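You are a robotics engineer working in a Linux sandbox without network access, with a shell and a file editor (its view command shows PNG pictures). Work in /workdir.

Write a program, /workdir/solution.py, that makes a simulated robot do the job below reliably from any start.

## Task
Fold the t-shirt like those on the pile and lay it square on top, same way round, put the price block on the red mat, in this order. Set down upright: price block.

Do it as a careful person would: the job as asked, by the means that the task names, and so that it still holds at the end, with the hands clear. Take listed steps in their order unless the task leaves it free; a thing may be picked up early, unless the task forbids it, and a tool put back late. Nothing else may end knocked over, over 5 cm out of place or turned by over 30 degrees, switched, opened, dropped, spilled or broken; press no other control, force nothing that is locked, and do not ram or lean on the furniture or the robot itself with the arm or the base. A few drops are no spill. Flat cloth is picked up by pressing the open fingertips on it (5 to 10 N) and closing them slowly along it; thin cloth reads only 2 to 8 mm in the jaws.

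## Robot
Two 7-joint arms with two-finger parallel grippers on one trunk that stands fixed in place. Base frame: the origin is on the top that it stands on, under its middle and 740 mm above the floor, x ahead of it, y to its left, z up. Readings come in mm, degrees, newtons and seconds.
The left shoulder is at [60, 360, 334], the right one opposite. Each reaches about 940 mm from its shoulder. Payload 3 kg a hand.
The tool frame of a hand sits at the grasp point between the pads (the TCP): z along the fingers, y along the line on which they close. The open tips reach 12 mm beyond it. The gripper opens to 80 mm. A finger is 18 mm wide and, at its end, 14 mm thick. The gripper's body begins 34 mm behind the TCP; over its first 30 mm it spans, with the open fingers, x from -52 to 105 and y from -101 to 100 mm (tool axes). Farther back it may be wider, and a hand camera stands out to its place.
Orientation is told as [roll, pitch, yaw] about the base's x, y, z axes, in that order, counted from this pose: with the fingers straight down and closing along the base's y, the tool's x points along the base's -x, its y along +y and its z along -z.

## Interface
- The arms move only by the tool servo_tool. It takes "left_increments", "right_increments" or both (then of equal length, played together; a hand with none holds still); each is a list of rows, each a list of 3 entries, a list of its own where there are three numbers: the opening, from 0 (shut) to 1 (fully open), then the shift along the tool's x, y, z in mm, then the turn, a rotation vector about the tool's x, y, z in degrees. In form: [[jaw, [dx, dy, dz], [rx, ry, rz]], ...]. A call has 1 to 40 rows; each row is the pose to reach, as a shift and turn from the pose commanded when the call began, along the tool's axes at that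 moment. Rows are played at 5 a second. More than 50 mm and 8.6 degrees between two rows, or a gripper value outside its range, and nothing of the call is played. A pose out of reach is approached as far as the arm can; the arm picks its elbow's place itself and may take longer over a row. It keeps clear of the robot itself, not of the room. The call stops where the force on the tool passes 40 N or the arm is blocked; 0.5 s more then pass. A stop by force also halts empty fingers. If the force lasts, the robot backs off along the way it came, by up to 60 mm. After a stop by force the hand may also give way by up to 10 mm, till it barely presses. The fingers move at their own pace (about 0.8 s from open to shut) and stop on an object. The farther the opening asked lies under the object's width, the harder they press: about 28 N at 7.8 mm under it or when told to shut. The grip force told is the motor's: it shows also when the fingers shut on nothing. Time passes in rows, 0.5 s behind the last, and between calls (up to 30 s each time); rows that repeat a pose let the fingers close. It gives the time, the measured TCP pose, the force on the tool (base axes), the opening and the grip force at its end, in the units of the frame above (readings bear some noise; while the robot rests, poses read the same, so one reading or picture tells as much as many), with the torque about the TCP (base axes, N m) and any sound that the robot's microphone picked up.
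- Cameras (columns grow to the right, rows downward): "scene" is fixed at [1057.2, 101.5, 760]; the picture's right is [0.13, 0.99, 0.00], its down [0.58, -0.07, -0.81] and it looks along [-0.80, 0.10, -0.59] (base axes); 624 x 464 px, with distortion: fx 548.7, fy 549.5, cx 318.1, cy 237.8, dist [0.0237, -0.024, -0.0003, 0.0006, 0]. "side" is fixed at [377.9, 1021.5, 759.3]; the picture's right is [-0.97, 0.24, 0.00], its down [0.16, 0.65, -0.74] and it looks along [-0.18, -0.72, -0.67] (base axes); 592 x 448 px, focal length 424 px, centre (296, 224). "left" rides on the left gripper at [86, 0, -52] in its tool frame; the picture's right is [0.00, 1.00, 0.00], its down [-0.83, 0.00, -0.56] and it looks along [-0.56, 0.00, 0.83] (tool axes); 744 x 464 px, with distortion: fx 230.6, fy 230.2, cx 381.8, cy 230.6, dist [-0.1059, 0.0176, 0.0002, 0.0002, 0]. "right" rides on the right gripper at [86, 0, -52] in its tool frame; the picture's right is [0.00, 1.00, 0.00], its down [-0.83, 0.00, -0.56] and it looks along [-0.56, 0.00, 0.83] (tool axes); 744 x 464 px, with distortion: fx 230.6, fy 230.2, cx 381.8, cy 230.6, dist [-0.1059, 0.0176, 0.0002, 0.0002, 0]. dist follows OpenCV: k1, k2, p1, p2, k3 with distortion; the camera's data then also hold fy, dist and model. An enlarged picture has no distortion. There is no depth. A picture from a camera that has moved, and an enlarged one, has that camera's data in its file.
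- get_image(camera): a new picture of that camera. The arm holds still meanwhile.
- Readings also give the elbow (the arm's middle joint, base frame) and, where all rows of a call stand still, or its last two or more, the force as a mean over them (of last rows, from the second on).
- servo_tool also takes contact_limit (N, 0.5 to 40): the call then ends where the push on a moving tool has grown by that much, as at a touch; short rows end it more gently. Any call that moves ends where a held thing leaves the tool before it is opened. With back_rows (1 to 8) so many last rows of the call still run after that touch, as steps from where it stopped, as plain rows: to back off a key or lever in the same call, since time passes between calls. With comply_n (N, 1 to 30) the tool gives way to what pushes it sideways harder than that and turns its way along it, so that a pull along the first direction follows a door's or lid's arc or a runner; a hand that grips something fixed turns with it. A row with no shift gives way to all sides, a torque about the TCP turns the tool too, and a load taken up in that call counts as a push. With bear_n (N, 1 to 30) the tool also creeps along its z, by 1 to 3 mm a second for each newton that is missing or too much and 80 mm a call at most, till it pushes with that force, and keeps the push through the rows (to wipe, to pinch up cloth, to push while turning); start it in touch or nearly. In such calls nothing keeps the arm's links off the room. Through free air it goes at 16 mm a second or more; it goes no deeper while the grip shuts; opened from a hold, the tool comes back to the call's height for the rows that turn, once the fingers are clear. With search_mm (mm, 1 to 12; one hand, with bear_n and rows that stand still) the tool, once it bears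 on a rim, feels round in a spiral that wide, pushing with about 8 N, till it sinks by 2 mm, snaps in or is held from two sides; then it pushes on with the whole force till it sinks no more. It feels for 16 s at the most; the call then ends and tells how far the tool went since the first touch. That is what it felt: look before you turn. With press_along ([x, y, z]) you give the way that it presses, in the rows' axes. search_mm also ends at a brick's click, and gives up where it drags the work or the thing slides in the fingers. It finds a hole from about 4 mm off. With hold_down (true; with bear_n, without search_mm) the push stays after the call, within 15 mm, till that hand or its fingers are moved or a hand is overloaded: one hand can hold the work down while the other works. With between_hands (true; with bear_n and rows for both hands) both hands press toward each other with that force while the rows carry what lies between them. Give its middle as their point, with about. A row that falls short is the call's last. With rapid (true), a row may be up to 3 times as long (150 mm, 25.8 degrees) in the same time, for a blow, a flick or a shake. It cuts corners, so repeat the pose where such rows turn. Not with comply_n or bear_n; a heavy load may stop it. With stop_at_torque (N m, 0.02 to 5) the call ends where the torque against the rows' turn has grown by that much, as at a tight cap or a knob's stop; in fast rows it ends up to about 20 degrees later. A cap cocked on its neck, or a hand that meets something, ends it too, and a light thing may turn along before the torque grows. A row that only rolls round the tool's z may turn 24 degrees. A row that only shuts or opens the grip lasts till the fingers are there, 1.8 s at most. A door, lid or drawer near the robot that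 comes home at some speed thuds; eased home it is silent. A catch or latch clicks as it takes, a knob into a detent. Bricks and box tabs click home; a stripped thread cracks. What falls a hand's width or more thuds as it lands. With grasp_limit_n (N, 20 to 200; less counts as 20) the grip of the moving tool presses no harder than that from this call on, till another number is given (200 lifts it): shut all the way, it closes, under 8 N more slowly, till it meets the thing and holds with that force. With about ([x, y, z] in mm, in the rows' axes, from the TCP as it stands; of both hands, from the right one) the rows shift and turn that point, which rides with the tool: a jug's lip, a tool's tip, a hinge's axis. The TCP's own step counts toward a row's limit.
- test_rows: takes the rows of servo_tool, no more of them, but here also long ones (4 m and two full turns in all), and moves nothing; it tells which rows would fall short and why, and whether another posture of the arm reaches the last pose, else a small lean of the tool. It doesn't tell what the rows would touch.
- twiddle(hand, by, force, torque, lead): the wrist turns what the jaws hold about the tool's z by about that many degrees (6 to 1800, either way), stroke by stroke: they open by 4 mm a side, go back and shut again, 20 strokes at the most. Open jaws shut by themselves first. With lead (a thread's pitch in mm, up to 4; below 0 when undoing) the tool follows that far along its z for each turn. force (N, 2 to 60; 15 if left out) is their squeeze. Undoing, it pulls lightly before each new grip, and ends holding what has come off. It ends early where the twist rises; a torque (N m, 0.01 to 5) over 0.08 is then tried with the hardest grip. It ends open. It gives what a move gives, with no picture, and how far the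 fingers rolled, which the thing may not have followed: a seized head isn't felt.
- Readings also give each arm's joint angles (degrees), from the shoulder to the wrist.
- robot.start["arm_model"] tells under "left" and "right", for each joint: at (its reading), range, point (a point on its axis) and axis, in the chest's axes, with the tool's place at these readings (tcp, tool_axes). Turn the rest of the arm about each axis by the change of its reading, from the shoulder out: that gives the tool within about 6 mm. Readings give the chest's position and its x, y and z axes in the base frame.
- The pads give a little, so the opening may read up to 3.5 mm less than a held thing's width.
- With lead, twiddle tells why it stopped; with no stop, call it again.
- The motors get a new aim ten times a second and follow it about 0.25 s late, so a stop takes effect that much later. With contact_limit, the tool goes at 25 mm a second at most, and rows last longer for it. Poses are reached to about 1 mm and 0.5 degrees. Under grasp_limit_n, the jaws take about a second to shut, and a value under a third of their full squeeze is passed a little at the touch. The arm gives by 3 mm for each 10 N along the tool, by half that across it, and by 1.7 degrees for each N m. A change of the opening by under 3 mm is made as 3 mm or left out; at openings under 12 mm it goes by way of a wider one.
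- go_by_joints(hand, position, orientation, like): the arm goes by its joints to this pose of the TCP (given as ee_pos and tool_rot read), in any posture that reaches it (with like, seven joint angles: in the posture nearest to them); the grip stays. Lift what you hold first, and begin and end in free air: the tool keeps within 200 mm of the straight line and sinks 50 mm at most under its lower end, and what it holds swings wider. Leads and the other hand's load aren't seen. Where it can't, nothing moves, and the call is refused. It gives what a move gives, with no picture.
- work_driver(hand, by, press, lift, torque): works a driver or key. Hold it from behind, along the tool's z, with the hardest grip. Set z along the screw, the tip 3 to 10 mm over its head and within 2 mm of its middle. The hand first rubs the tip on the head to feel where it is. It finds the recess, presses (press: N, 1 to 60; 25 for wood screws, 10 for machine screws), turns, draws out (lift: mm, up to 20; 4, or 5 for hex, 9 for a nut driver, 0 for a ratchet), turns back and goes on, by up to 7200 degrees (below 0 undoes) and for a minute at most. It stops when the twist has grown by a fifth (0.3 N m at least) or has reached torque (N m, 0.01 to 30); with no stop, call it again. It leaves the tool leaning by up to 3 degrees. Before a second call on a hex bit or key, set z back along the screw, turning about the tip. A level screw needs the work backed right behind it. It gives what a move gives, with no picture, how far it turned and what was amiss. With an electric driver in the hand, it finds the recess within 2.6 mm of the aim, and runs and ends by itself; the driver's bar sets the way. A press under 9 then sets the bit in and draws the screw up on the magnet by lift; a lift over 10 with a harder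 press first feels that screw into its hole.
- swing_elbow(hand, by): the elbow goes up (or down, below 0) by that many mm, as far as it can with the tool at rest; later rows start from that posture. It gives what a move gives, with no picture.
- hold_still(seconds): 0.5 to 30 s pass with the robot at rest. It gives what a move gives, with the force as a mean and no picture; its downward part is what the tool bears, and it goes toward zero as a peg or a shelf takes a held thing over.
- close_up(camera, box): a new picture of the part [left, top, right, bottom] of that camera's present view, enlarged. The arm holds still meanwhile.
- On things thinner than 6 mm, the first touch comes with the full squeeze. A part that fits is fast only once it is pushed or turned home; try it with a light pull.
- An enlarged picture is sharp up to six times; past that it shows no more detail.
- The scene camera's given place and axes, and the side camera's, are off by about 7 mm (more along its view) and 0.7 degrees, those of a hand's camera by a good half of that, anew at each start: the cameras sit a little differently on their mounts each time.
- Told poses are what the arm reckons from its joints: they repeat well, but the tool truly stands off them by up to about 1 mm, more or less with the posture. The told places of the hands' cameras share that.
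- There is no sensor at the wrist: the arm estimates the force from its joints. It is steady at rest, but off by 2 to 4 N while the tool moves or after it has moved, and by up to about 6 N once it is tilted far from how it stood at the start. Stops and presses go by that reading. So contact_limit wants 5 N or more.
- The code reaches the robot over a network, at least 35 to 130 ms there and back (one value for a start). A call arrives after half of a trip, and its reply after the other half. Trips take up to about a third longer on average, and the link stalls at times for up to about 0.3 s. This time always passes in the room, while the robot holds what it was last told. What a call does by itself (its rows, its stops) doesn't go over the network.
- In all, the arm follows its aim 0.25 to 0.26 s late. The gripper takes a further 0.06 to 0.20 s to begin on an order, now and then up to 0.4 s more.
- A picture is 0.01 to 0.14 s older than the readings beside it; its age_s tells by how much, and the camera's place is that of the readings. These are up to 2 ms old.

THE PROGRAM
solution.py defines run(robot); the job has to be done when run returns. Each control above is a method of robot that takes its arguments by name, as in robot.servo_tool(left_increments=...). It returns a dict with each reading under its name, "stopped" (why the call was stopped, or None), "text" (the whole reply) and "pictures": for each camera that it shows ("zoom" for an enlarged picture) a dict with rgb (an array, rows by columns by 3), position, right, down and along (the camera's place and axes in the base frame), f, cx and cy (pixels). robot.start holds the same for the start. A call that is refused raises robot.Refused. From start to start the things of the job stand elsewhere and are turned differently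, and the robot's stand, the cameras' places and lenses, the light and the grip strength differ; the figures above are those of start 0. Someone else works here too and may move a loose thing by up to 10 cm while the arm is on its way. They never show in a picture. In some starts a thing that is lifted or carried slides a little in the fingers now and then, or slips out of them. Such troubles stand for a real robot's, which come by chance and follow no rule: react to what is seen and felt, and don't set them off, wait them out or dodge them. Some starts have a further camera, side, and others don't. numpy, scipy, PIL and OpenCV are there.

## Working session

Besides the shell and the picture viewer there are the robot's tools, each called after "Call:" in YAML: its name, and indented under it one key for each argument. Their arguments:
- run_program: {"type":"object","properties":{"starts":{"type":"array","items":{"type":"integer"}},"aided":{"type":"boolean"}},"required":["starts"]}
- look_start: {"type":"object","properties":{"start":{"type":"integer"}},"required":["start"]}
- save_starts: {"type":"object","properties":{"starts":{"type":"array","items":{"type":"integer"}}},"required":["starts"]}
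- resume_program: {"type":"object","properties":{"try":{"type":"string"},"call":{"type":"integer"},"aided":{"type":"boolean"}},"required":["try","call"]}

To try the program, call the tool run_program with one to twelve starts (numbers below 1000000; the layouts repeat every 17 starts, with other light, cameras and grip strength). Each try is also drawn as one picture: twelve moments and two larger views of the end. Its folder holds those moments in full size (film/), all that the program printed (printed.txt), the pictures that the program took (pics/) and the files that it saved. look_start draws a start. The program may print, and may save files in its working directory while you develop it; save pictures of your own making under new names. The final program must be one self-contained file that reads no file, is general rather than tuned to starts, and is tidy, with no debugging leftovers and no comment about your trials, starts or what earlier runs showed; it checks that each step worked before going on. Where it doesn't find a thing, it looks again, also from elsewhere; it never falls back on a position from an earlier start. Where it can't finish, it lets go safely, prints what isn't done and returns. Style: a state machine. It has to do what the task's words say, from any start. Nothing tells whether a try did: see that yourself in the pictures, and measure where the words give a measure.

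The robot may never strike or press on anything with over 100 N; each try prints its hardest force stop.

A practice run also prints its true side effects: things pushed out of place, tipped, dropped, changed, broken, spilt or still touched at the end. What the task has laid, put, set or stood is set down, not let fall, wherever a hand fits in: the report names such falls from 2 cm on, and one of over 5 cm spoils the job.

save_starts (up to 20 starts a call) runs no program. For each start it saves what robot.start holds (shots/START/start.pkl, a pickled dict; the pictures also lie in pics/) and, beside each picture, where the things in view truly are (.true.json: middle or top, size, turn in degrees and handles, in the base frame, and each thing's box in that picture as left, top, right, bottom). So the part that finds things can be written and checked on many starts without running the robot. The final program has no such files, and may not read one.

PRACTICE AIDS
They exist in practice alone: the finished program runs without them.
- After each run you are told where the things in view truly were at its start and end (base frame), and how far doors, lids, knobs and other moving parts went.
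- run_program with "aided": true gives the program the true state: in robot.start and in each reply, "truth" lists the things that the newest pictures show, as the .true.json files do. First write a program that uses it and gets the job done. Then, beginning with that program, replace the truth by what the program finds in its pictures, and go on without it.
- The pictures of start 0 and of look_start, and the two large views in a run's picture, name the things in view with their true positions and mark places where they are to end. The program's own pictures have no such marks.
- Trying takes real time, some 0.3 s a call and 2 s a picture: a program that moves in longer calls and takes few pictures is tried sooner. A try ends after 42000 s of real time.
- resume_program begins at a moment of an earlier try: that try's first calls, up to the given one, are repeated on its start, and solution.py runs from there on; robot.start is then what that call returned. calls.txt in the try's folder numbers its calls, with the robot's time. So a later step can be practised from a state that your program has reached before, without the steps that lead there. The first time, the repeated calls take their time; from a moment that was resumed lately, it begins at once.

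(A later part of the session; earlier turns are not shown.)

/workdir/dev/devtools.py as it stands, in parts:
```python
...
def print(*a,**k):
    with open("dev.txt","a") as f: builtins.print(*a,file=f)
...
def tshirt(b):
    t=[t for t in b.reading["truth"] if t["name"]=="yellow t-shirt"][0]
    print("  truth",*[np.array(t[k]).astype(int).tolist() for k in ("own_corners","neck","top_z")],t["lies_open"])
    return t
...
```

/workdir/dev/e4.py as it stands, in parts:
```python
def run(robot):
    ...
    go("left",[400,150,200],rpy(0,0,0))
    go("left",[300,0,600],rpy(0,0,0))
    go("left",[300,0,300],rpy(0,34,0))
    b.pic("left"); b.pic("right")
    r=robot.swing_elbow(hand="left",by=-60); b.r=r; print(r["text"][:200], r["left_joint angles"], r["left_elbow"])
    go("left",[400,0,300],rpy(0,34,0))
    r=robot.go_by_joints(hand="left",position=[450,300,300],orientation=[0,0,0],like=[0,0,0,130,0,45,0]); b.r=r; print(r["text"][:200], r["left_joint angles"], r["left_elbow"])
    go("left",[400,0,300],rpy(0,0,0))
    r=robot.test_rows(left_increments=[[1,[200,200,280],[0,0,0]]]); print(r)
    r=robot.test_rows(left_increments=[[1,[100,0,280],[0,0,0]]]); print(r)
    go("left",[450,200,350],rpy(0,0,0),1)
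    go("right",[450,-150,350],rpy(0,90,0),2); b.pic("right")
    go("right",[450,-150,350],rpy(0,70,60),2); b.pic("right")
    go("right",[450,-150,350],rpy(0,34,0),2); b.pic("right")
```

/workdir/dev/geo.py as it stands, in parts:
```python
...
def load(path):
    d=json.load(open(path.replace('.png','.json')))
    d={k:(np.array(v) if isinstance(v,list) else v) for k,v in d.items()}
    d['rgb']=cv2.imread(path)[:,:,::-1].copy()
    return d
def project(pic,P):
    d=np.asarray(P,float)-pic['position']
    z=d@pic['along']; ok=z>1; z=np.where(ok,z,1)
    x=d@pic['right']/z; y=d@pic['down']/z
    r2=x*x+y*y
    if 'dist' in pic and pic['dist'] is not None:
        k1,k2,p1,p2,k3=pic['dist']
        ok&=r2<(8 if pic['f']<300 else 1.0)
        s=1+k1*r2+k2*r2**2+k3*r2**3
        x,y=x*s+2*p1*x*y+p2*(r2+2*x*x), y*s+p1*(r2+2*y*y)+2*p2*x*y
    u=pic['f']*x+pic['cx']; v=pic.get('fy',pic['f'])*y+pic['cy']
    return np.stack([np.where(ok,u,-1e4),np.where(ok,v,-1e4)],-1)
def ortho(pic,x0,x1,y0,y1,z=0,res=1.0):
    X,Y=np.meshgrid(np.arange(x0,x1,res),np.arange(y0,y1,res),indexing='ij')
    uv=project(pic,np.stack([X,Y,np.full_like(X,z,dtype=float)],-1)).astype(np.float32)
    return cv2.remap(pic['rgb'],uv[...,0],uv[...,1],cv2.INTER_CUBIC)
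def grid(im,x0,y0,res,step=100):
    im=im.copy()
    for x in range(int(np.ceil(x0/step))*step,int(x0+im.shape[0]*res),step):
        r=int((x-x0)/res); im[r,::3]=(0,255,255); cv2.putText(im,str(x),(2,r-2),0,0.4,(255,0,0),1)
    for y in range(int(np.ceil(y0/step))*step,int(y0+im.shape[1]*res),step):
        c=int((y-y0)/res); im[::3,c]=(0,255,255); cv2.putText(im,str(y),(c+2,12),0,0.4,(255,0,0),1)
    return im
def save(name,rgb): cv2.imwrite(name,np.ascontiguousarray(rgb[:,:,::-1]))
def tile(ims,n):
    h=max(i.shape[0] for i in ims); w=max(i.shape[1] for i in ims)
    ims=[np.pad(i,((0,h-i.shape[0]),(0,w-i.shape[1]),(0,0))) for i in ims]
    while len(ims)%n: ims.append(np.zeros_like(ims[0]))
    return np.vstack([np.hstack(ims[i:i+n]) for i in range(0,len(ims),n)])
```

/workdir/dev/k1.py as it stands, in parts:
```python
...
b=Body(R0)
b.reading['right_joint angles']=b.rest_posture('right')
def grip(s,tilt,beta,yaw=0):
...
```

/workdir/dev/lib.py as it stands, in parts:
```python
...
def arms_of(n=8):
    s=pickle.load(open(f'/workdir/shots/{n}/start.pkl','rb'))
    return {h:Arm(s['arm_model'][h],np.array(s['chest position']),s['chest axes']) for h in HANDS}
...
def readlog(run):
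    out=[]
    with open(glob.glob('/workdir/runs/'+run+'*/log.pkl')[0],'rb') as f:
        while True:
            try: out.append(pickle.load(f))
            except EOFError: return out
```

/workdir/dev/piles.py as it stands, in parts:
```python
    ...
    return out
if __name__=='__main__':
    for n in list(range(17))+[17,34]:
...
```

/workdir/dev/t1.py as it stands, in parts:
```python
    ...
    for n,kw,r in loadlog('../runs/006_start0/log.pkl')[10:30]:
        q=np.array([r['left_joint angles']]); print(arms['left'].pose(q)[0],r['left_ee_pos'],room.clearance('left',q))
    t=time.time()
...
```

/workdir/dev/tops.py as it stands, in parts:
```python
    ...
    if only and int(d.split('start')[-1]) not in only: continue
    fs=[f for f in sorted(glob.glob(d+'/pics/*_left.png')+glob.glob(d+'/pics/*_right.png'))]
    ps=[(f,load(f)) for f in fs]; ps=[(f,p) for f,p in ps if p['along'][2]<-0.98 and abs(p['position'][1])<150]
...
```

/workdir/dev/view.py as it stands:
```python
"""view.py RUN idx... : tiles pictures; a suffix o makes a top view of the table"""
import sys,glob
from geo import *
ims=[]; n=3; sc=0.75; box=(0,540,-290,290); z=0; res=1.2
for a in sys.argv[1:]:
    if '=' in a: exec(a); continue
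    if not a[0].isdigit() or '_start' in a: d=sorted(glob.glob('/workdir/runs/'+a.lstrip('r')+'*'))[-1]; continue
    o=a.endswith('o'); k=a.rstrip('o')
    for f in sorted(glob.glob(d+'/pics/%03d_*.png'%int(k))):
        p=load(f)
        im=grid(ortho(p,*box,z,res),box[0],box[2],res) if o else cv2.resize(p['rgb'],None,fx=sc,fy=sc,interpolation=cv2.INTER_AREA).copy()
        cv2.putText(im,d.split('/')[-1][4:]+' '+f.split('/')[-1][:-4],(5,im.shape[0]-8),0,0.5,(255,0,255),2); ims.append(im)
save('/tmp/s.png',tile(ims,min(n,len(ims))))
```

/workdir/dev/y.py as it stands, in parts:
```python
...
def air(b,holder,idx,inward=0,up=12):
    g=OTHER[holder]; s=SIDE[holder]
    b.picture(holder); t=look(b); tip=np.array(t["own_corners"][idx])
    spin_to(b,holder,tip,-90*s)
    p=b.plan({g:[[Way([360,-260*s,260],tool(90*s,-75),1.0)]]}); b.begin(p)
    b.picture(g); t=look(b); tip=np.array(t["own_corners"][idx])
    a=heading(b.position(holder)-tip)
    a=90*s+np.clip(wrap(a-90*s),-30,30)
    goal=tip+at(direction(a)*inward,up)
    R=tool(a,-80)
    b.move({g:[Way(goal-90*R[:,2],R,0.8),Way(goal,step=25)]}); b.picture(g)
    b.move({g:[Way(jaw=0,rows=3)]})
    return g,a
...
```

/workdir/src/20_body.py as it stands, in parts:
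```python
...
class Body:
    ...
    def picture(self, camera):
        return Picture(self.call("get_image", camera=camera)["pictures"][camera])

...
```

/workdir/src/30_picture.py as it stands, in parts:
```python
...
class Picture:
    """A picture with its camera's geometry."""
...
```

View /tmp/s.png

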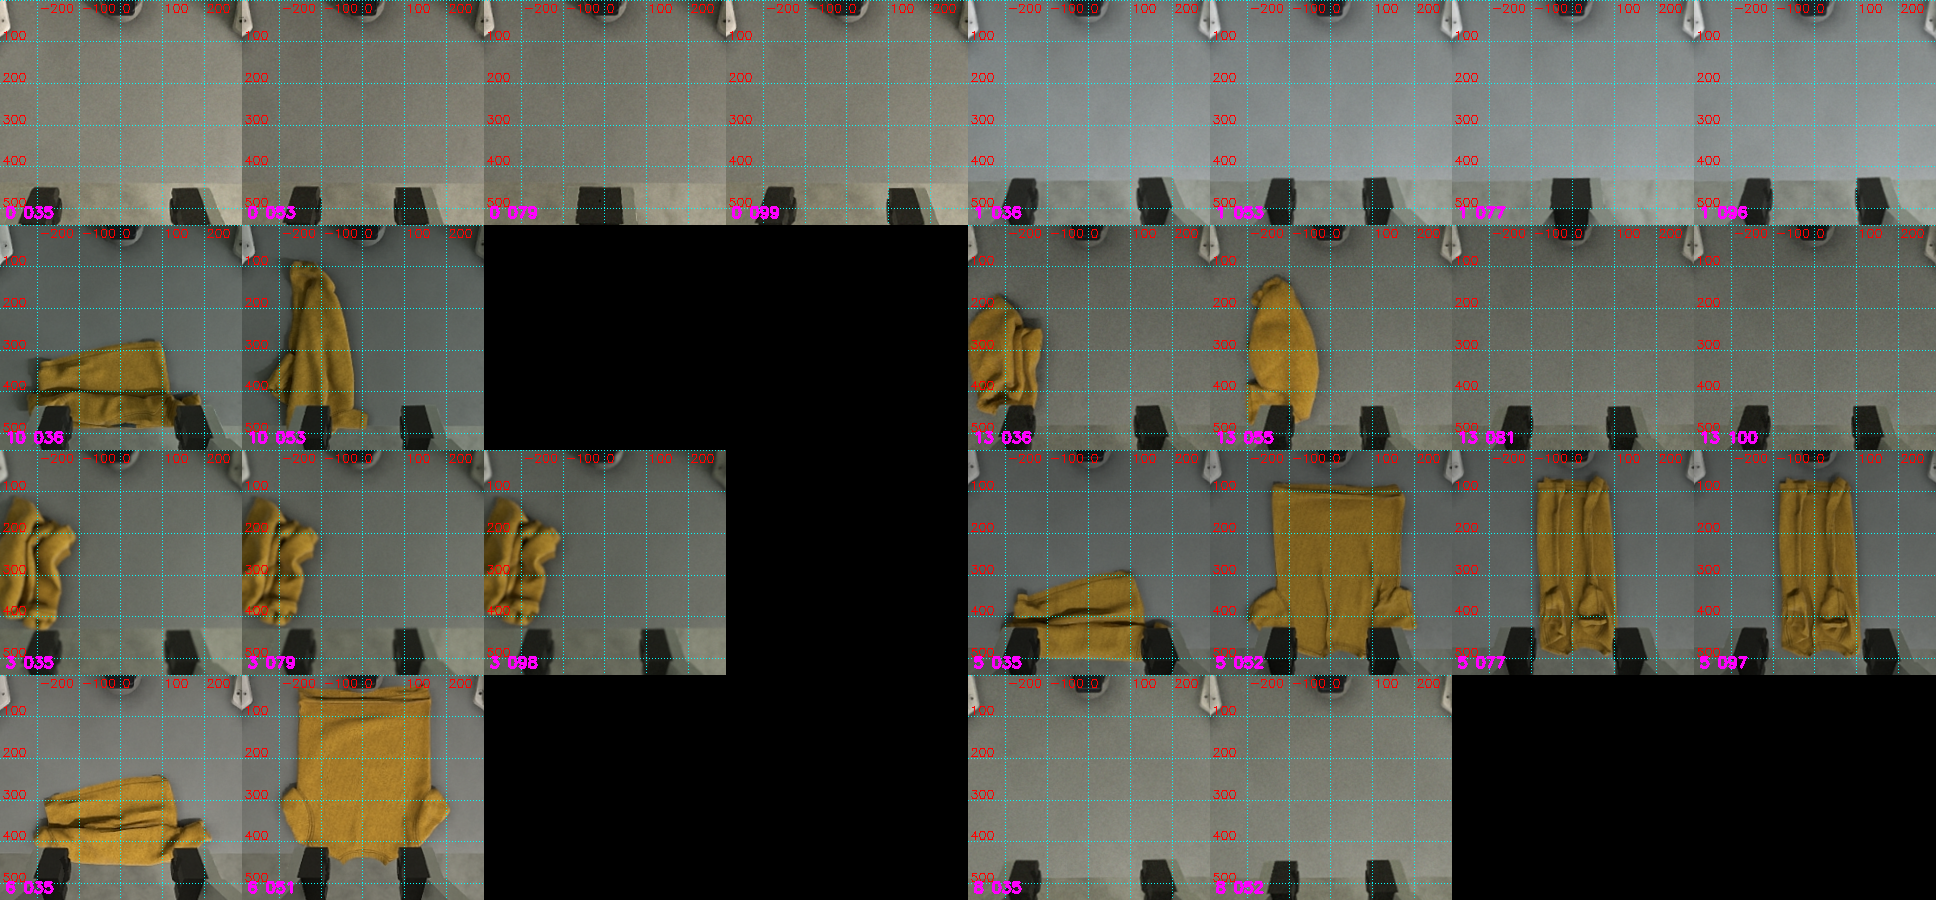

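```bash
cd /workdir/dev; for n in 0 3 13 10 6; do echo == $n; grep -vE "go_by" ../runs/015_start$n/dev.txt | sed -n '7,26p' | cut -c1-250 | sed 's/real [0-9]*//; s/the readings are from.*//' | grep -E "truth|gap [0-9]\.|STOP|spin" | head -12; done; python3 view.py r015_start5 52o 77o r015_start6 51o res=1.0 n=3
```

```text
== 0
  #11 servo t=18 (+4.6, ) R [359, -94, 691] [0, 0, 137] F[0, -1, 0] gap 6.7/28.2 
  truth [[321, -63, 437], [430, -100, 275], [402, -149, 269], [366, -100, 677]] [340, -127, 478] 697 0.11
spin 110
  #15 servo t=24 (+5.9, ) R [359, -94, 691] [0, 0, -113] F[-1, 0, 0] gap 6.3/27.8 
  truth [[331, -131, 430], [354, -12, 270], [406, -35, 263], [364, -84, 676]] [388, -107, 473] 698 0.11
  #22 servo t=33 (+1.8, ) L [406, -35, 275] [-2, -80, -118] F[0, -1, 1] gap 3.7/27.9 
  #23 servo t=36 (+2.8, ) L [350, 185, 450] [0, 0, -120] F[0, 0, 1] gap 3.7/28.2 R [349, -188, 450] [0, 1, -113] F[-1, 1, 0] gap 6.3/27.9 
  truth [[348, -193, 180], [342, 98, 127], [356, 193, 451], [353, -178, 436]] [348, -1, 315] 464 0.19
  truth [[530, -158, -727], [516, 67, -726], [488, 161, -739], [502, -185, -739]] [396, 8, -738] -678 0.33
  #34 servo t=64 (+1.3, ) L [495, 44, 9] [0, 0, -86] F[-2, -1, 2] gap 0.0/21.6 R [508, -137, 12] [0, 0, 94] F[-1, -1, 0] gap 0.0/21.8 
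  #35 servo t=69 (+4.7, ) L [489, 133, 450] [0, 0, -90] F[1, 1, 1] gap 0.0/22.4 R [489, -133, 451] [0, 0, 90] F[-2, 0, 0] gap 0.0/22.1 
  truth [[530, -158, -727], [516, 67, -726], [488, 161, -739], [502, -185, -739]] [396, 8, -738] -678 0.33
== 3
  #11 servo t=20 (+4.8, ) R [359, -92, 690] [0, 0, 173] F[1, -1, -1] gap 7.6/14.8 
  truth [[366, -30, 422], [426, -139, 262], [337, -104, 248], [359, -92, 677]] [323, -70, 460] 698 0.11
spin -119
  #15 servo t=25 (+5.1, ) R [360, -92, 690] [0, 0, 54] F[0, 0, -1] gap 7.2/14.4 
  truth [[411, -121, 420], [284, -136, 261], [349, -67, 246], [361, -92, 676]] [391, -66, 458] 697 0.11
  #22 servo t=33 (+1.9, ) L [345, 175, 264] [0, -76, -82] F[0, -1, 1] gap 0.0/19.3 
  #23 servo t=36 (+3.2, ) L [351, 185, 450] [0, 0, -136] F[1, 0, 2] gap 0.0/19.2 R [349, -186, 450] [0, 0, 54] F[2, 0, 0] gap 7.2/14.1 
  truth [[400, -220, 180], [273, -239, 22], [340, -171, 5], [350, -187, 436]] [380, -163, 218] 457 0.11
  truth [[308, -208, 2], [144, -229, 2], [266, -166, 3], [389, -167, 37]] [287, -157, 1] 69 0.27
  #35 servo t=63 (+1.5, ) L [286, -161, 98] [-10, 4, -138] F[1, -2, 2] gap 0.0/19.2 R [150, -97, 84] [10, -1, 10] F[1, 0, 0] gap 0.0/19.5 
  #36 servo t=64 (+0.9, ) L [288, -134, 112] [-10, 4, -138] F[0, -1, 1] gap 0.0/19.2 R [177, -110, 99] [10, -1, 10] F[0, 0, -1] gap 0.0/19.9 
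  truth [[308, -208, 2], [144, -229, 2], [266, -166, 3], [389, -167, 37]] [287, -157, 1] 69 0.27
== 13
  #11 servo t=21 (+4.7, ) R [359, -92, 690] [0, 0, 167] F[0, -2, -2] gap 6.5/25.2 
  truth [[373, -41, 421], [419, -144, 263], [342, -106, 247], [357, -91, 677]] [321, -81, 457] 698 0.1
spin -130
  #15 servo t=27 (+6.6, ) R [359, -92, 690] [0, 0, 37] F[0, 0, -1] gap 6.1/24.2 
  truth [[394, -126, 421], [279, -121, 263], [348, -70, 247], [360, -92, 675]] [387, -66, 456] 697 0.1
  #22 servo t=35 (+1.9, ) L [345, 182, 264] [1, -76, -83] F[4, 2, 3] gap 0.0/30.8 
  #23 servo t=38 (+3.2, ) L [351, 186, 451] [0, 0, -134] F[0, 0, 0] gap 0.0/30.7 R [349, -187, 450] [0, 0, 37] F[1, -2, 0] gap 6.1/23.5 
  truth [[384, -224, 181], [268, -225, 24], [338, -174, 6], [350, -187, 435]] [377, -165, 215] 457 0.1
  truth [[298, -214, 7], [221, -219, 2], [331, -153, 1], [442, -177, 44]] [339, -149, 11] 67 0.27
  #34 servo t=61 (+2.1, ) L [316, -34, 348] [-15, 33, -38] F[2, 1, 0] gap 0.0/29.2 R [241, -193, 46] [10, 0, 4] F[1, -1, 1] gap 1.9/41.8 STOP stopped in row 2 (right hand): the arm was blocked (forearm on the other arm); the commanded pose is 
  #35 servo t=63 (+1.6, ) L [342, -32, 223] [-15, 32, -39] F[0, 1, 0] gap 0.0/29.1 R [316, -174, 132] [10, 0, 4] F[-1, -2, 0] gap 1.9/42.9 STOP stopped in row 5 (right hand): the force on the tool passed its limit at 82 N (the readings are fro
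  truth [[297, -201, 18], [243, -189, 23], [332, -152, 1], [442, -179, 44]] [340, -145, 9] 127 0.22
== 10
  #11 servo t=24 (+4.6, ) R [358, -89, 691] [0, 0, 171] F[0, 0, 0] gap 7.7/11.0 
  truth [[384, -40, 420], [423, -150, 264], [344, -101, 248], [357, -89, 677]] [325, -79, 457] 698 0.1
spin -129
  #15 servo t=31 (+6.1, ) R [359, -89, 691] [0, 0, 42] F[1, 0, 0] gap 7.2/9.3 
  truth [[393, -125, 419], [278, -115, 261], [356, -64, 246], [360, -89, 676]] [387, -61, 456] 698 0.11
  #22 servo t=40 (+2.6, ) L [355, -64, 256] [1, -80, -85] F[0, -1, 2] gap 3.8/22.6 
  #23 servo t=44 (+3.1, ) L [350, 184, 449] [0, 0, -119] F[-4, -2, -1] gap 3.8/23.0 R [349, -185, 450] [0, 0, 42] F[1, 1, 1] gap 7.2/9.1 
  truth [[343, -202, 171], [325, 85, 122], [356, 193, 439], [350, -185, 436]] [361, 10, 370] 459 0.15
  truth [[345, -188, 2], [285, 85, 2], [464, 182, 8], [434, -203, 13]] [460, 10, 30] 53 0.44
  #34 servo t=67 (+1.0, ) L [312, 67, 16] [0, 0, -78] F[-2, -2, 2] gap 12.3/0.4 R [362, -162, 16] [0, 0, 102] F[1, 0, 2] gap 12.2/0.6 STOP stopped in row 1 (left hand): the force on the tool passed its limit at 51 N (
  #35 servo t=72 (+4.4, ) L [539, 134, 449] [0, 0, -90] F[-3, -3, -1] gap 0.0/18.3 R [539, -134, 450] [0, 0, 90] F[1, -1, -1] gap 4.2/23.2 
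  truth [[529, -161, 429], [470, -114, 202], [501, -20, 8], [570, -172, 139]] [576, -168, 60] 452 0.12
== 6
  #11 servo t=19 (+5.5, ) R [364, -90, 690] [0, 0, 116] F[-1, 2, 0] gap 7.2/23.1 
  truth [[341, -46, 433], [423, -134, 272], [371, -162, 265], [368, -101, 678]] [328, -103, 475] 696 0.11
spin -186
  #15 servo t=27 (+7.5, ) R [363, -90, 690] [0, 0, -70] F[0, 3, 0] gap 6.5/20.8 
  truth [[373, -141, 429], [303, -36, 268], [363, -19, 260], [358, -79, 677]] [390, -86, 469] 696 0.11
  #22 servo t=36 (+2.8, ) L [362, -19, 273] [-1, -80, -89] F[-7, 2, 3] gap 3.4/34.5 
  #23 servo t=40 (+3.5, ) L [350, 185, 451] [0, 0, -160] F[-1, 0, 0] gap 3.4/34.0 R [352, -186, 449] [0, 0, -70] F[-2, 1, 2] gap 6.5/20.6 
  truth [[360, -179, 178], [315, 108, 132], [358, 187, 451], [347, -174, 437]] [350, 10, 317] 466 0.18
  truth [[309, -175, 2], [262, 105, 2], [401, 204, 5], [388, -174, 15]] [433, 17, -15] 45 0.43
  #34 servo t=66 (+1.7, ) L [288, 87, 15] [0, 0, -80] F[0, 1, 3] gap 2.3/34.2 R [327, -149, 16] [0, 0, 100] F[0, 0, 6] gap 2.3/33.9 
  #35 servo t=69 (+3.5, ) L [488, 132, 449] [0, 0, -90] F[0, -2, -1] gap 2.3/34.3 R [491, -134, 449] [0, 0, 90] F[-2, 2, 1] gap 2.3/34.1 
  truth [[470, -154, 439], [454, 133, 430], [512, 207, 134], [513, -154, 132]] [569, 5, 75] 450 0.28
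```

View /tmp/s.png

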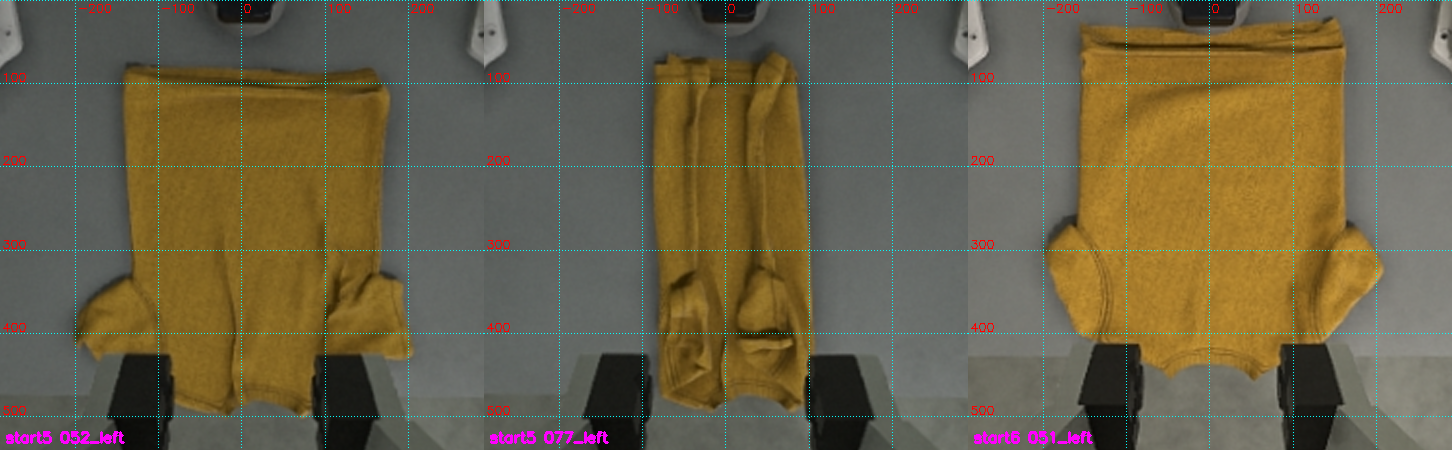

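```bash
cd /workdir/dev; for n in 3 13; do grep -E "#(1[6-9]|2[01]) " ../runs/015_start$n/dev.txt | cut -c1-260; done; python3 - <<'E'
from geo import *
import glob
ims=[]
for n in (0,1,3,6,5,8,10,13):
    d=f'../runs/015_start{n}/pics/'
    fs=[f for f in sorted(glob.glob(d+'*_left.png')) if abs(load(f)['along'][2])<0.6]
    p=load(fs[0]); im=p['rgb'][:, 230:530].copy()
    cv2.putText(im,str(n)+' '+fs[0][-12:-9],(5,20),0,0.6,(255,0,255),2); ims.append(im)
save('/tmp/s.png',tile(ims,8)[:, :][::1])
print(p['position'],p['along'],p['right'])
E
```

```text
  #16 go_by t=29 (+4.2, real 201) L [360, 260, 260] [1, -75, -91] F[2, -2, 2] gap 80.0/0.1 
  #20 servo t=31 (+1.8, real 67) L [345, 175, 264] [2, -77, -84] F[2, 0, 2] gap 64.0/0.0 
  #16 go_by t=32 (+4.2, real 80) L [360, 260, 260] [-1, -75, -90] F[2, 3, 1] gap 80.2/0.1 
  #20 servo t=33 (+1.3, real 23) L [345, 182, 264] [1, -76, -83] F[4, 2, 3] gap 63.8/0.1 
[360.4 333.1 189.2] [-0.0015 -0.9436  0.3313] [ 1.     -0.0027 -0.003 ]
```

View /tmp/s.png

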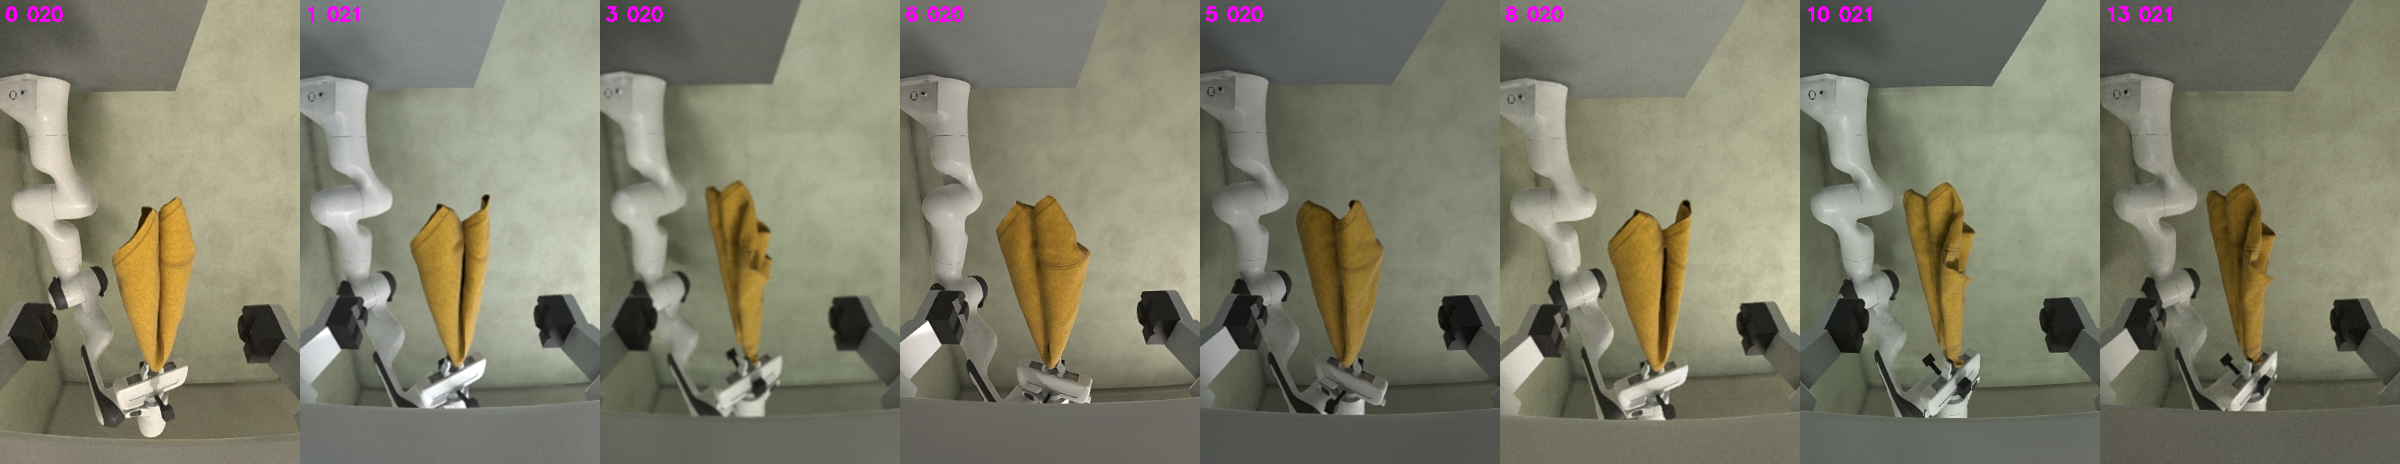

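```bash
cd /workdir/dev; python3 - <<'E'
from lib import *
import re
for run in ('015_start3','015_start13'):
    n,kw,r=readlog(run)[19]
    print(n,len(kw['left_increments']),r['text'][:420].replace('\n',' | ')); print(r['left_joint angles'], r['right_joint angles'])
n,kw,r=readlog('015_start10')[33]; print(r['text'][:330])
print([k for k in r])
A=arms_of(3); print(A['left'].low,A['left'].high)
E
```

```text
servo_tool 10 clock: 31.0 | left_ee_pos: [344.7, 174.7, 264.5] | left_tool_rot: [1.9, -76.7, -84.0] | left_contact_force: [1.7, -0.5, 2.3] | left_ft_torque: [-0.14, 0.06, -0.14] | left_finger_gap: 64.0 | left_grip_force: 0.0 | left_joint angles: [7.6, -28.4, -5.1, 173.7, 90.0, 70.9, -144.8] | left_elbow: [-15.9, 378.3, 651.0] | left hand out of reach, approached as far as the arm can: row 3 (row 3: joint 4 at its end (1 is at the shoulder); short b
[7.6, -28.4, -5.1, 173.7, 90.0, 70.9, -144.8] [24.8, -15.2, 12.7, 79.7, 3.4, 114.8, -16.0]
servo_tool 10 clock: 32.9 | left_ee_pos: [344.9, 181.5, 263.8] | left_tool_rot: [1.3, -76.5, -83.3] | left_contact_force: [3.8, 1.5, 2.8] | left_ft_torque: [0.17, 0.5, -0.39] | left_finger_gap: 63.8 | left_grip_force: 0.1 | left_joint angles: [-2.1, -28.3, 2.9, 173.7, 89.9, 75.2, -144.6] | left_elbow: [-17.2, 352.8, 651.2] | left hand out of reach, approached as far as the arm can: row 2 (row 2: joint 4 at its end (1 is at the shoulder); short by 6
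[-2.1, -28.3, 2.9, 173.7, 89.9, 75.2, -144.6] [48.3, -14.9, -4.7, 79.9, -1.4, 114.8, 6.2]
clock: 67.2
left_ee_pos: [312.1, 67.2, 16.0]
left_tool_rot: [-0.1, 0.0, -77.5]
left_contact_force: [-1.9, -1.8, 2.3]
left_ft_torque: [0.38, -0.07, -0.05]
left_finger_gap: 12.3
left_grip_force: 0.4
left_joint angles: [47.7, 20.7, 0.8, 155.2, -2.9, 4.1, -26.1]
left_elbow: [186.0, 219.1, 599.8]
right_ee_pos: [362.4, -162.1, 15.7]
r
['stopped', 'text', 'clock', 'left_ee_pos', 'left_tool_rot', 'left_contact_force', 'left_ft_torque', 'left_finger_gap', 'left_grip_force', 'left_joint angles', 'left_elbow', 'right_ee_pos', 'right_tool_rot', 'right_contact_force', 'right_ft_torque', 'right_finger_gap', 'right_grip_force', 'right_joint angles', 'right_elbow', "left joints allow a turn about the tool's z of", "right joints allow a turn about the tool's z of", 'chest position', 'chest axes', 'stops so far', 'stopped in row 1 (left hand)', 'truth']
[-164.  -99. -164.    6. -164.  -33. -209.] [164.  99. 164. 174. 164. 179. 119.]
```

```bash
cd /workdir/dev; cat > c1.py <<'E'
from lib import *
import geo
def pics(pat): return [(f,Picture(geo.load(f))) for f in sorted(glob.glob(pat))]
if __name__=='__main__':
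    rows=[]
    for f,p in pics('../runs/01[15]_*/pics/*_left.png')+pics('../runs/007_*/pics/*_left.png'):
        if p.frame[2,2]>-0.98: continue
        if any(r[0]==f.split('/')[2] for r in rows): continue
        im=geo.ortho(geo.load(f),60,420,-260,260,10,2.0).astype(float)
        s=im.sum(2)+1; c=im/s[...,None]
        y=(c[...,0]-c[...,2])>0.25; t=np.median(im[~y],0)
        rows.append((f.split('/')[2],f))
        w=im/t; cw=w/w.sum(2,keepdims=True)
        print(f.split('/')[2],'table',t.round(),'cloth',np.median(im[y],0).round(),'chroma r-b',np.percentile((cw[...,0]-cw[...,2])[y],[2,50,98]).round(2),'(g-b)/(r-b)',np.percentile(((cw[...,1]-cw[...,2])/(cw[...,0]-cw[...,2]+1e-6))[y],[2,50,98]).round(2))
    ims=[]
    for r,f in rows[:16]:
        im=geo.grid(geo.ortho(geo.load(f),40,440,-260,200,10,1.6),40,-260,1.6); 
        L=readlog(r); t=[x for x in L[5][2].get('truth',L[0][2].get('truth')) if x['name']=='yellow t-shirt'][0]
        for k,c in enumerate(t['own_corners']+[t['neck']]): cv2.putText(im,str(k),(int((c[1]+260)/1.6)-4,int((c[0]-40)/1.6)+4),0,0.45,(255,0,0),2)
        ims.append(im)
    geo.save('/tmp/s.png',geo.tile(ims[:12],6))
E
python3 c1.py | cut -c1-170
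```

```text
011_start0 table [108. 106.  95.] cloth [131.  94.  30.] chroma r-b [0.25 0.36 0.54] (g-b)/(r-b) [0.59 0.64 0.68]
011_start1 table [128. 133. 132.] cloth [162. 125.  48.] chroma r-b [0.28 0.35 0.41] (g-b)/(r-b) [0.6  0.64 0.67]
011_start10 table [86. 91. 85.] cloth [99. 78. 26.] chroma r-b [0.27 0.36 0.54] (g-b)/(r-b) [0.61 0.64 0.68]
011_start11 table [96. 97. 89.] cloth [118.  88.  29.] chroma r-b [0.26 0.37 0.47] (g-b)/(r-b) [0.6  0.64 0.68]
011_start2 table [118. 132. 136.] cloth [138. 115.  45.] chroma r-b [0.3  0.35 0.41] (g-b)/(r-b) [0.6  0.65 0.67]
011_start5 table [ 96. 100.  97.] cloth [123.  94.  33.] chroma r-b [0.28 0.37 0.47] (g-b)/(r-b) [0.6  0.64 0.67]
015_start0 table [108. 106.  95.] cloth [130.  94.  30.] chroma r-b [0.25 0.36 0.53] (g-b)/(r-b) [0.59 0.64 0.68]
015_start1 table [129. 133. 132.] cloth [162. 125.  48.] chroma r-b [0.28 0.35 0.41] (g-b)/(r-b) [0.61 0.65 0.68]
015_start10 table [86. 91. 85.] cloth [99. 78. 26.] chroma r-b [0.27 0.36 0.54] (g-b)/(r-b) [0.61 0.64 0.68]
015_start13 table [104. 104.  95.] cloth [127.  94.  31.] chroma r-b [0.26 0.36 0.44] (g-b)/(r-b) [0.61 0.65 0.69]
015_start3 table [89. 92. 84.] cloth [104.  79.  25.] chroma r-b [0.26 0.37 0.51] (g-b)/(r-b) [0.6  0.64 0.68]
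015_start5 table [ 96. 100.  97.] cloth [123.  94.  34.] chroma r-b [0.28 0.37 0.47] (g-b)/(r-b) [0.6  0.64 0.67]
015_start6 table [123. 122. 116.] cloth [153. 112.  40.] chroma r-b [0.27 0.35 0.43] (g-b)/(r-b) [0.61 0.64 0.67]
015_start8 table [129. 129. 117.] cloth [162. 122.  42.] chroma r-b [0.26 0.35 0.44] (g-b)/(r-b) [0.61 0.66 0.69]
007_start0 table [113. 111. 100.] cloth [155. 113.  37.] chroma r-b [0.26 0.36 0.5 ] (g-b)/(r-b) [0.6  0.65 0.68]
007_start10 table [90. 96. 91.] cloth [126.  98.  34.] chroma r-b [0.3  0.37 0.46] (g-b)/(r-b) [0.61 0.63 0.66]
007_start11 table [87. 89. 81.] cloth [123.  91.  29.] chroma r-b [0.29 0.38 0.5 ] (g-b)/(r-b) [0.59 0.63 0.66]
007_start13 table [96. 97. 88.] cloth [124.  92.  29.] chroma r-b [0.26 0.37 0.45] (g-b)/(r-b) [0.6  0.64 0.67]
007_start15 table [113. 115. 102.] cloth [173. 131.  42.] chroma r-b [0.28 0.36 0.48] (g-b)/(r-b) [0.62 0.65 0.67]
007_start5 table [87. 90. 87.] cloth [106.  80.  28.] chroma r-b [0.28 0.37 0.58] (g-b)/(r-b) [0.6  0.64 0.66]
007_start7 table [132. 146. 144.] cloth [173. 145.  54.] chroma r-b [0.3  0.35 0.45] (g-b)/(r-b) [0.62 0.65 0.68]
007_start8 table [133. 133. 121.] cloth [192. 146.  48.] chroma r-b [0.28 0.35 0.42] (g-b)/(r-b) [0.63 0.67 0.69]
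```

View /tmp/s.png

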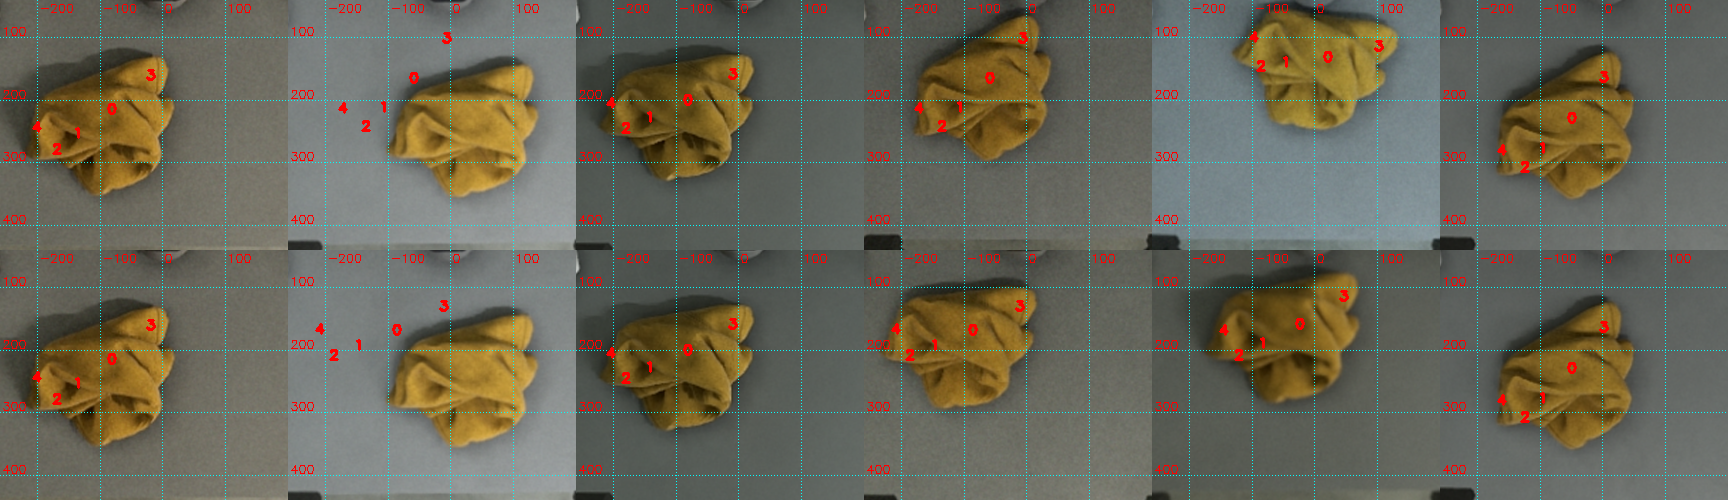

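```bash
cd /workdir; sed -i "s#glob.glob('/workdir/runs/'+run+'\*/log.pkl')\[0\]#sorted(glob.glob('/workdir/runs/'+run+'/log.pkl')+glob.glob('/workdir/runs/'+run+'_*/log.pkl'))[0]#" dev/lib.py
cat > src/30_picture.py <<'E'
# ---------------------------------------------------------------------------- pictures

class Picture:
    """A picture with its camera's geometry. `grey` is the colour of the table top in this camera."""

    def __init__(self, data, grey=None):
        self.rgb = np.asarray(data["rgb"], np.float32)
        self.position = np.array(data["position"], float)
        self.frame = np.array([data["right"], data["down"], data["along"]], float)
        self.focal = np.array([data["f"], data.get("fy", data["f"])])
        self.centre = np.array([data["cx"], data["cy"]])
        self.dist = np.array(data.get("dist", np.zeros(5)), float)
        self.grey = self._table_colour() if grey is None else grey

    def _table_colour(self):
        points = Grid((60, 400), (-700, 800), 10).points(0)
        colours = self.sample(self.rgb, points)[self.sees(points)]
        if len(colours) < 50:
            colours = self.rgb.reshape(-1, 3)[::50]
        spread = np.ptp(colours, axis=1) / (colours.sum(1) + 1)
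        return np.median(colours[spread <= np.percentile(spread, 60)], axis=0) + 1

    def project(self, points):
        """Pixels of points; those behind the camera or far off its axis land outside the picture."""
        local = (np.asarray(points, float) - self.position) @ self.frame.T
        depth = np.maximum(local[..., 2], 1e-3)
        x, y = local[..., 0] / depth, local[..., 1] / depth
        r2 = x * x + y * y
        k1, k2, p1, p2, k3 = self.dist
        scale = 1 + r2 * (k1 + r2 * (k2 + r2 * k3))
        bent = np.stack([x * scale + 2 * p1 * x * y + p2 * (r2 + 2 * x * x),
                         y * scale + p1 * (r2 + 2 * y * y) + 2 * p2 * x * y], -1)
        widest = 1.5 * ((self.centre / self.focal) ** 2).sum()
        return np.where((r2 < widest)[..., None], bent * self.focal + self.centre, -1e4)

    def sees(self, points):
        pixels = self.project(points)
        return ((pixels > 1) & (pixels < np.array(self.rgb.shape[1::-1]) - 2)).all(-1)

    def sample(self, image, points):
        """The values that an image of the picture's size has at a 2-D array of points in the room."""
        pixels = self.project(points).astype(np.float32)
        return cv2.remap(np.asarray(image, np.float32), pixels[..., 0], pixels[..., 1], cv2.INTER_LINEAR)

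    def colours(self, points=None):
        return Colours((self.rgb if points is None else self.sample(self.rgb, points)) / self.grey)


class Colours:
    """Sorts the pixels of a white-balanced image by colour; the table top has a brightness of 1."""

    def __init__(self, image):
        image = cv2.GaussianBlur(image.astype(np.float32), (0, 0), 0.7)
        self.brightness = image.mean(2)
        r, g, b = np.moveaxis(image / (image.sum(2, keepdims=True) + 0.06), 2, 0)
        hue = (g - b) / np.maximum(r - b, 0.01)
        self.yellow = (r - b > 0.2) & (hue > 0.54) & (hue < 0.76)
        self.wood = (r - b > 0.12) & (hue > 0.33) & (hue <= 0.54)
        self.red = (r - b > 0.2) & (hue <= 0.33)
        self.blue = (b - r > 0.1) & (g - r > 0.05)
        self.print = self.red | self.blue
        self.cloth = self.yellow | self.print | (self.wood & grown(self.red, 3))


class Grid:
    """A raster of a level rectangle: rows run along x, columns along y."""

    def __init__(self, x_range, y_range, cell=2.0):
        self.origin, self.cell = np.array([x_range[0], y_range[0]], float), cell
        self.xy = np.stack(np.meshgrid(np.arange(*x_range, cell), np.arange(*y_range, cell), indexing="ij"), -1)

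    def points(self, z):
        return np.dstack([self.xy, np.full(self.xy.shape[:2], float(z))])

    def outline(self, mask):
        contours = cv2.findContours(mask.astype(np.uint8), cv2.RETR_EXTERNAL, cv2.CHAIN_APPROX_NONE)[0]
        return self.origin + self.cell * max(contours, key=len)[:, 0, ::-1]

    def lookup(self, mask, xy):
        index = np.round((np.asarray(xy) - self.origin) / self.cell).astype(int)
        inside = ((index >= 0) & (index < mask.shape)).all(-1)
        index = np.clip(index, 0, np.array(mask.shape) - 1)
        return mask[index[..., 0], index[..., 1]] * inside


def disc(radius):
    return cv2.getStructuringElement(cv2.MORPH_ELLIPSE, (2 * int(radius) + 1,) * 2)


def grown(mask, radius):
    return cv2.dilate(mask.astype(np.uint8), disc(radius)) > 0


def opened(mask, radius):
    return cv2.morphologyEx(mask.astype(np.uint8), cv2.MORPH_OPEN, disc(radius)) > 0


def closed(mask, radius):
    return cv2.morphologyEx(mask.astype(np.uint8), cv2.MORPH_CLOSE, disc(radius)) > 0


def pieces(mask, least=1):
    """The connected pieces of a mask, the largest first."""
    labels, count = ndimage.label(mask)
    sizes = np.bincount(labels.ravel(), minlength=count + 1)[1:]
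    return [labels == k + 1 for k in np.argsort(-sizes) if sizes[k] >= least]


E
cd dev; cat > c2.py <<'E'
from c1 import *
fs=['../shots/%d/pics/000_%s.png'%a for a in ((1,'left'),(2,'scene'),(10,'scene'),(12,'left'),(3,'side'),(16,'right'))]+['../runs/015_start3/pics/020_left.png','../runs/015_start8/pics/020_left.png']
ims=[]
for f in fs:
    p=Picture(geo.load(f)); c=p.colours(); im=(p.rgb*0.5).astype(np.uint8)
    im[c.wood]=(255,0,255); im[c.yellow]=(255,255,0); im[c.red]=(255,0,0); im[c.blue]=(0,128,255)
    ims.append(cv2.resize(im,(480,320),interpolation=cv2.INTER_AREA))
geo.save('/tmp/s.png',geo.tile(ims,4))
E
python3 c2.py
```

```text
(no output)
```

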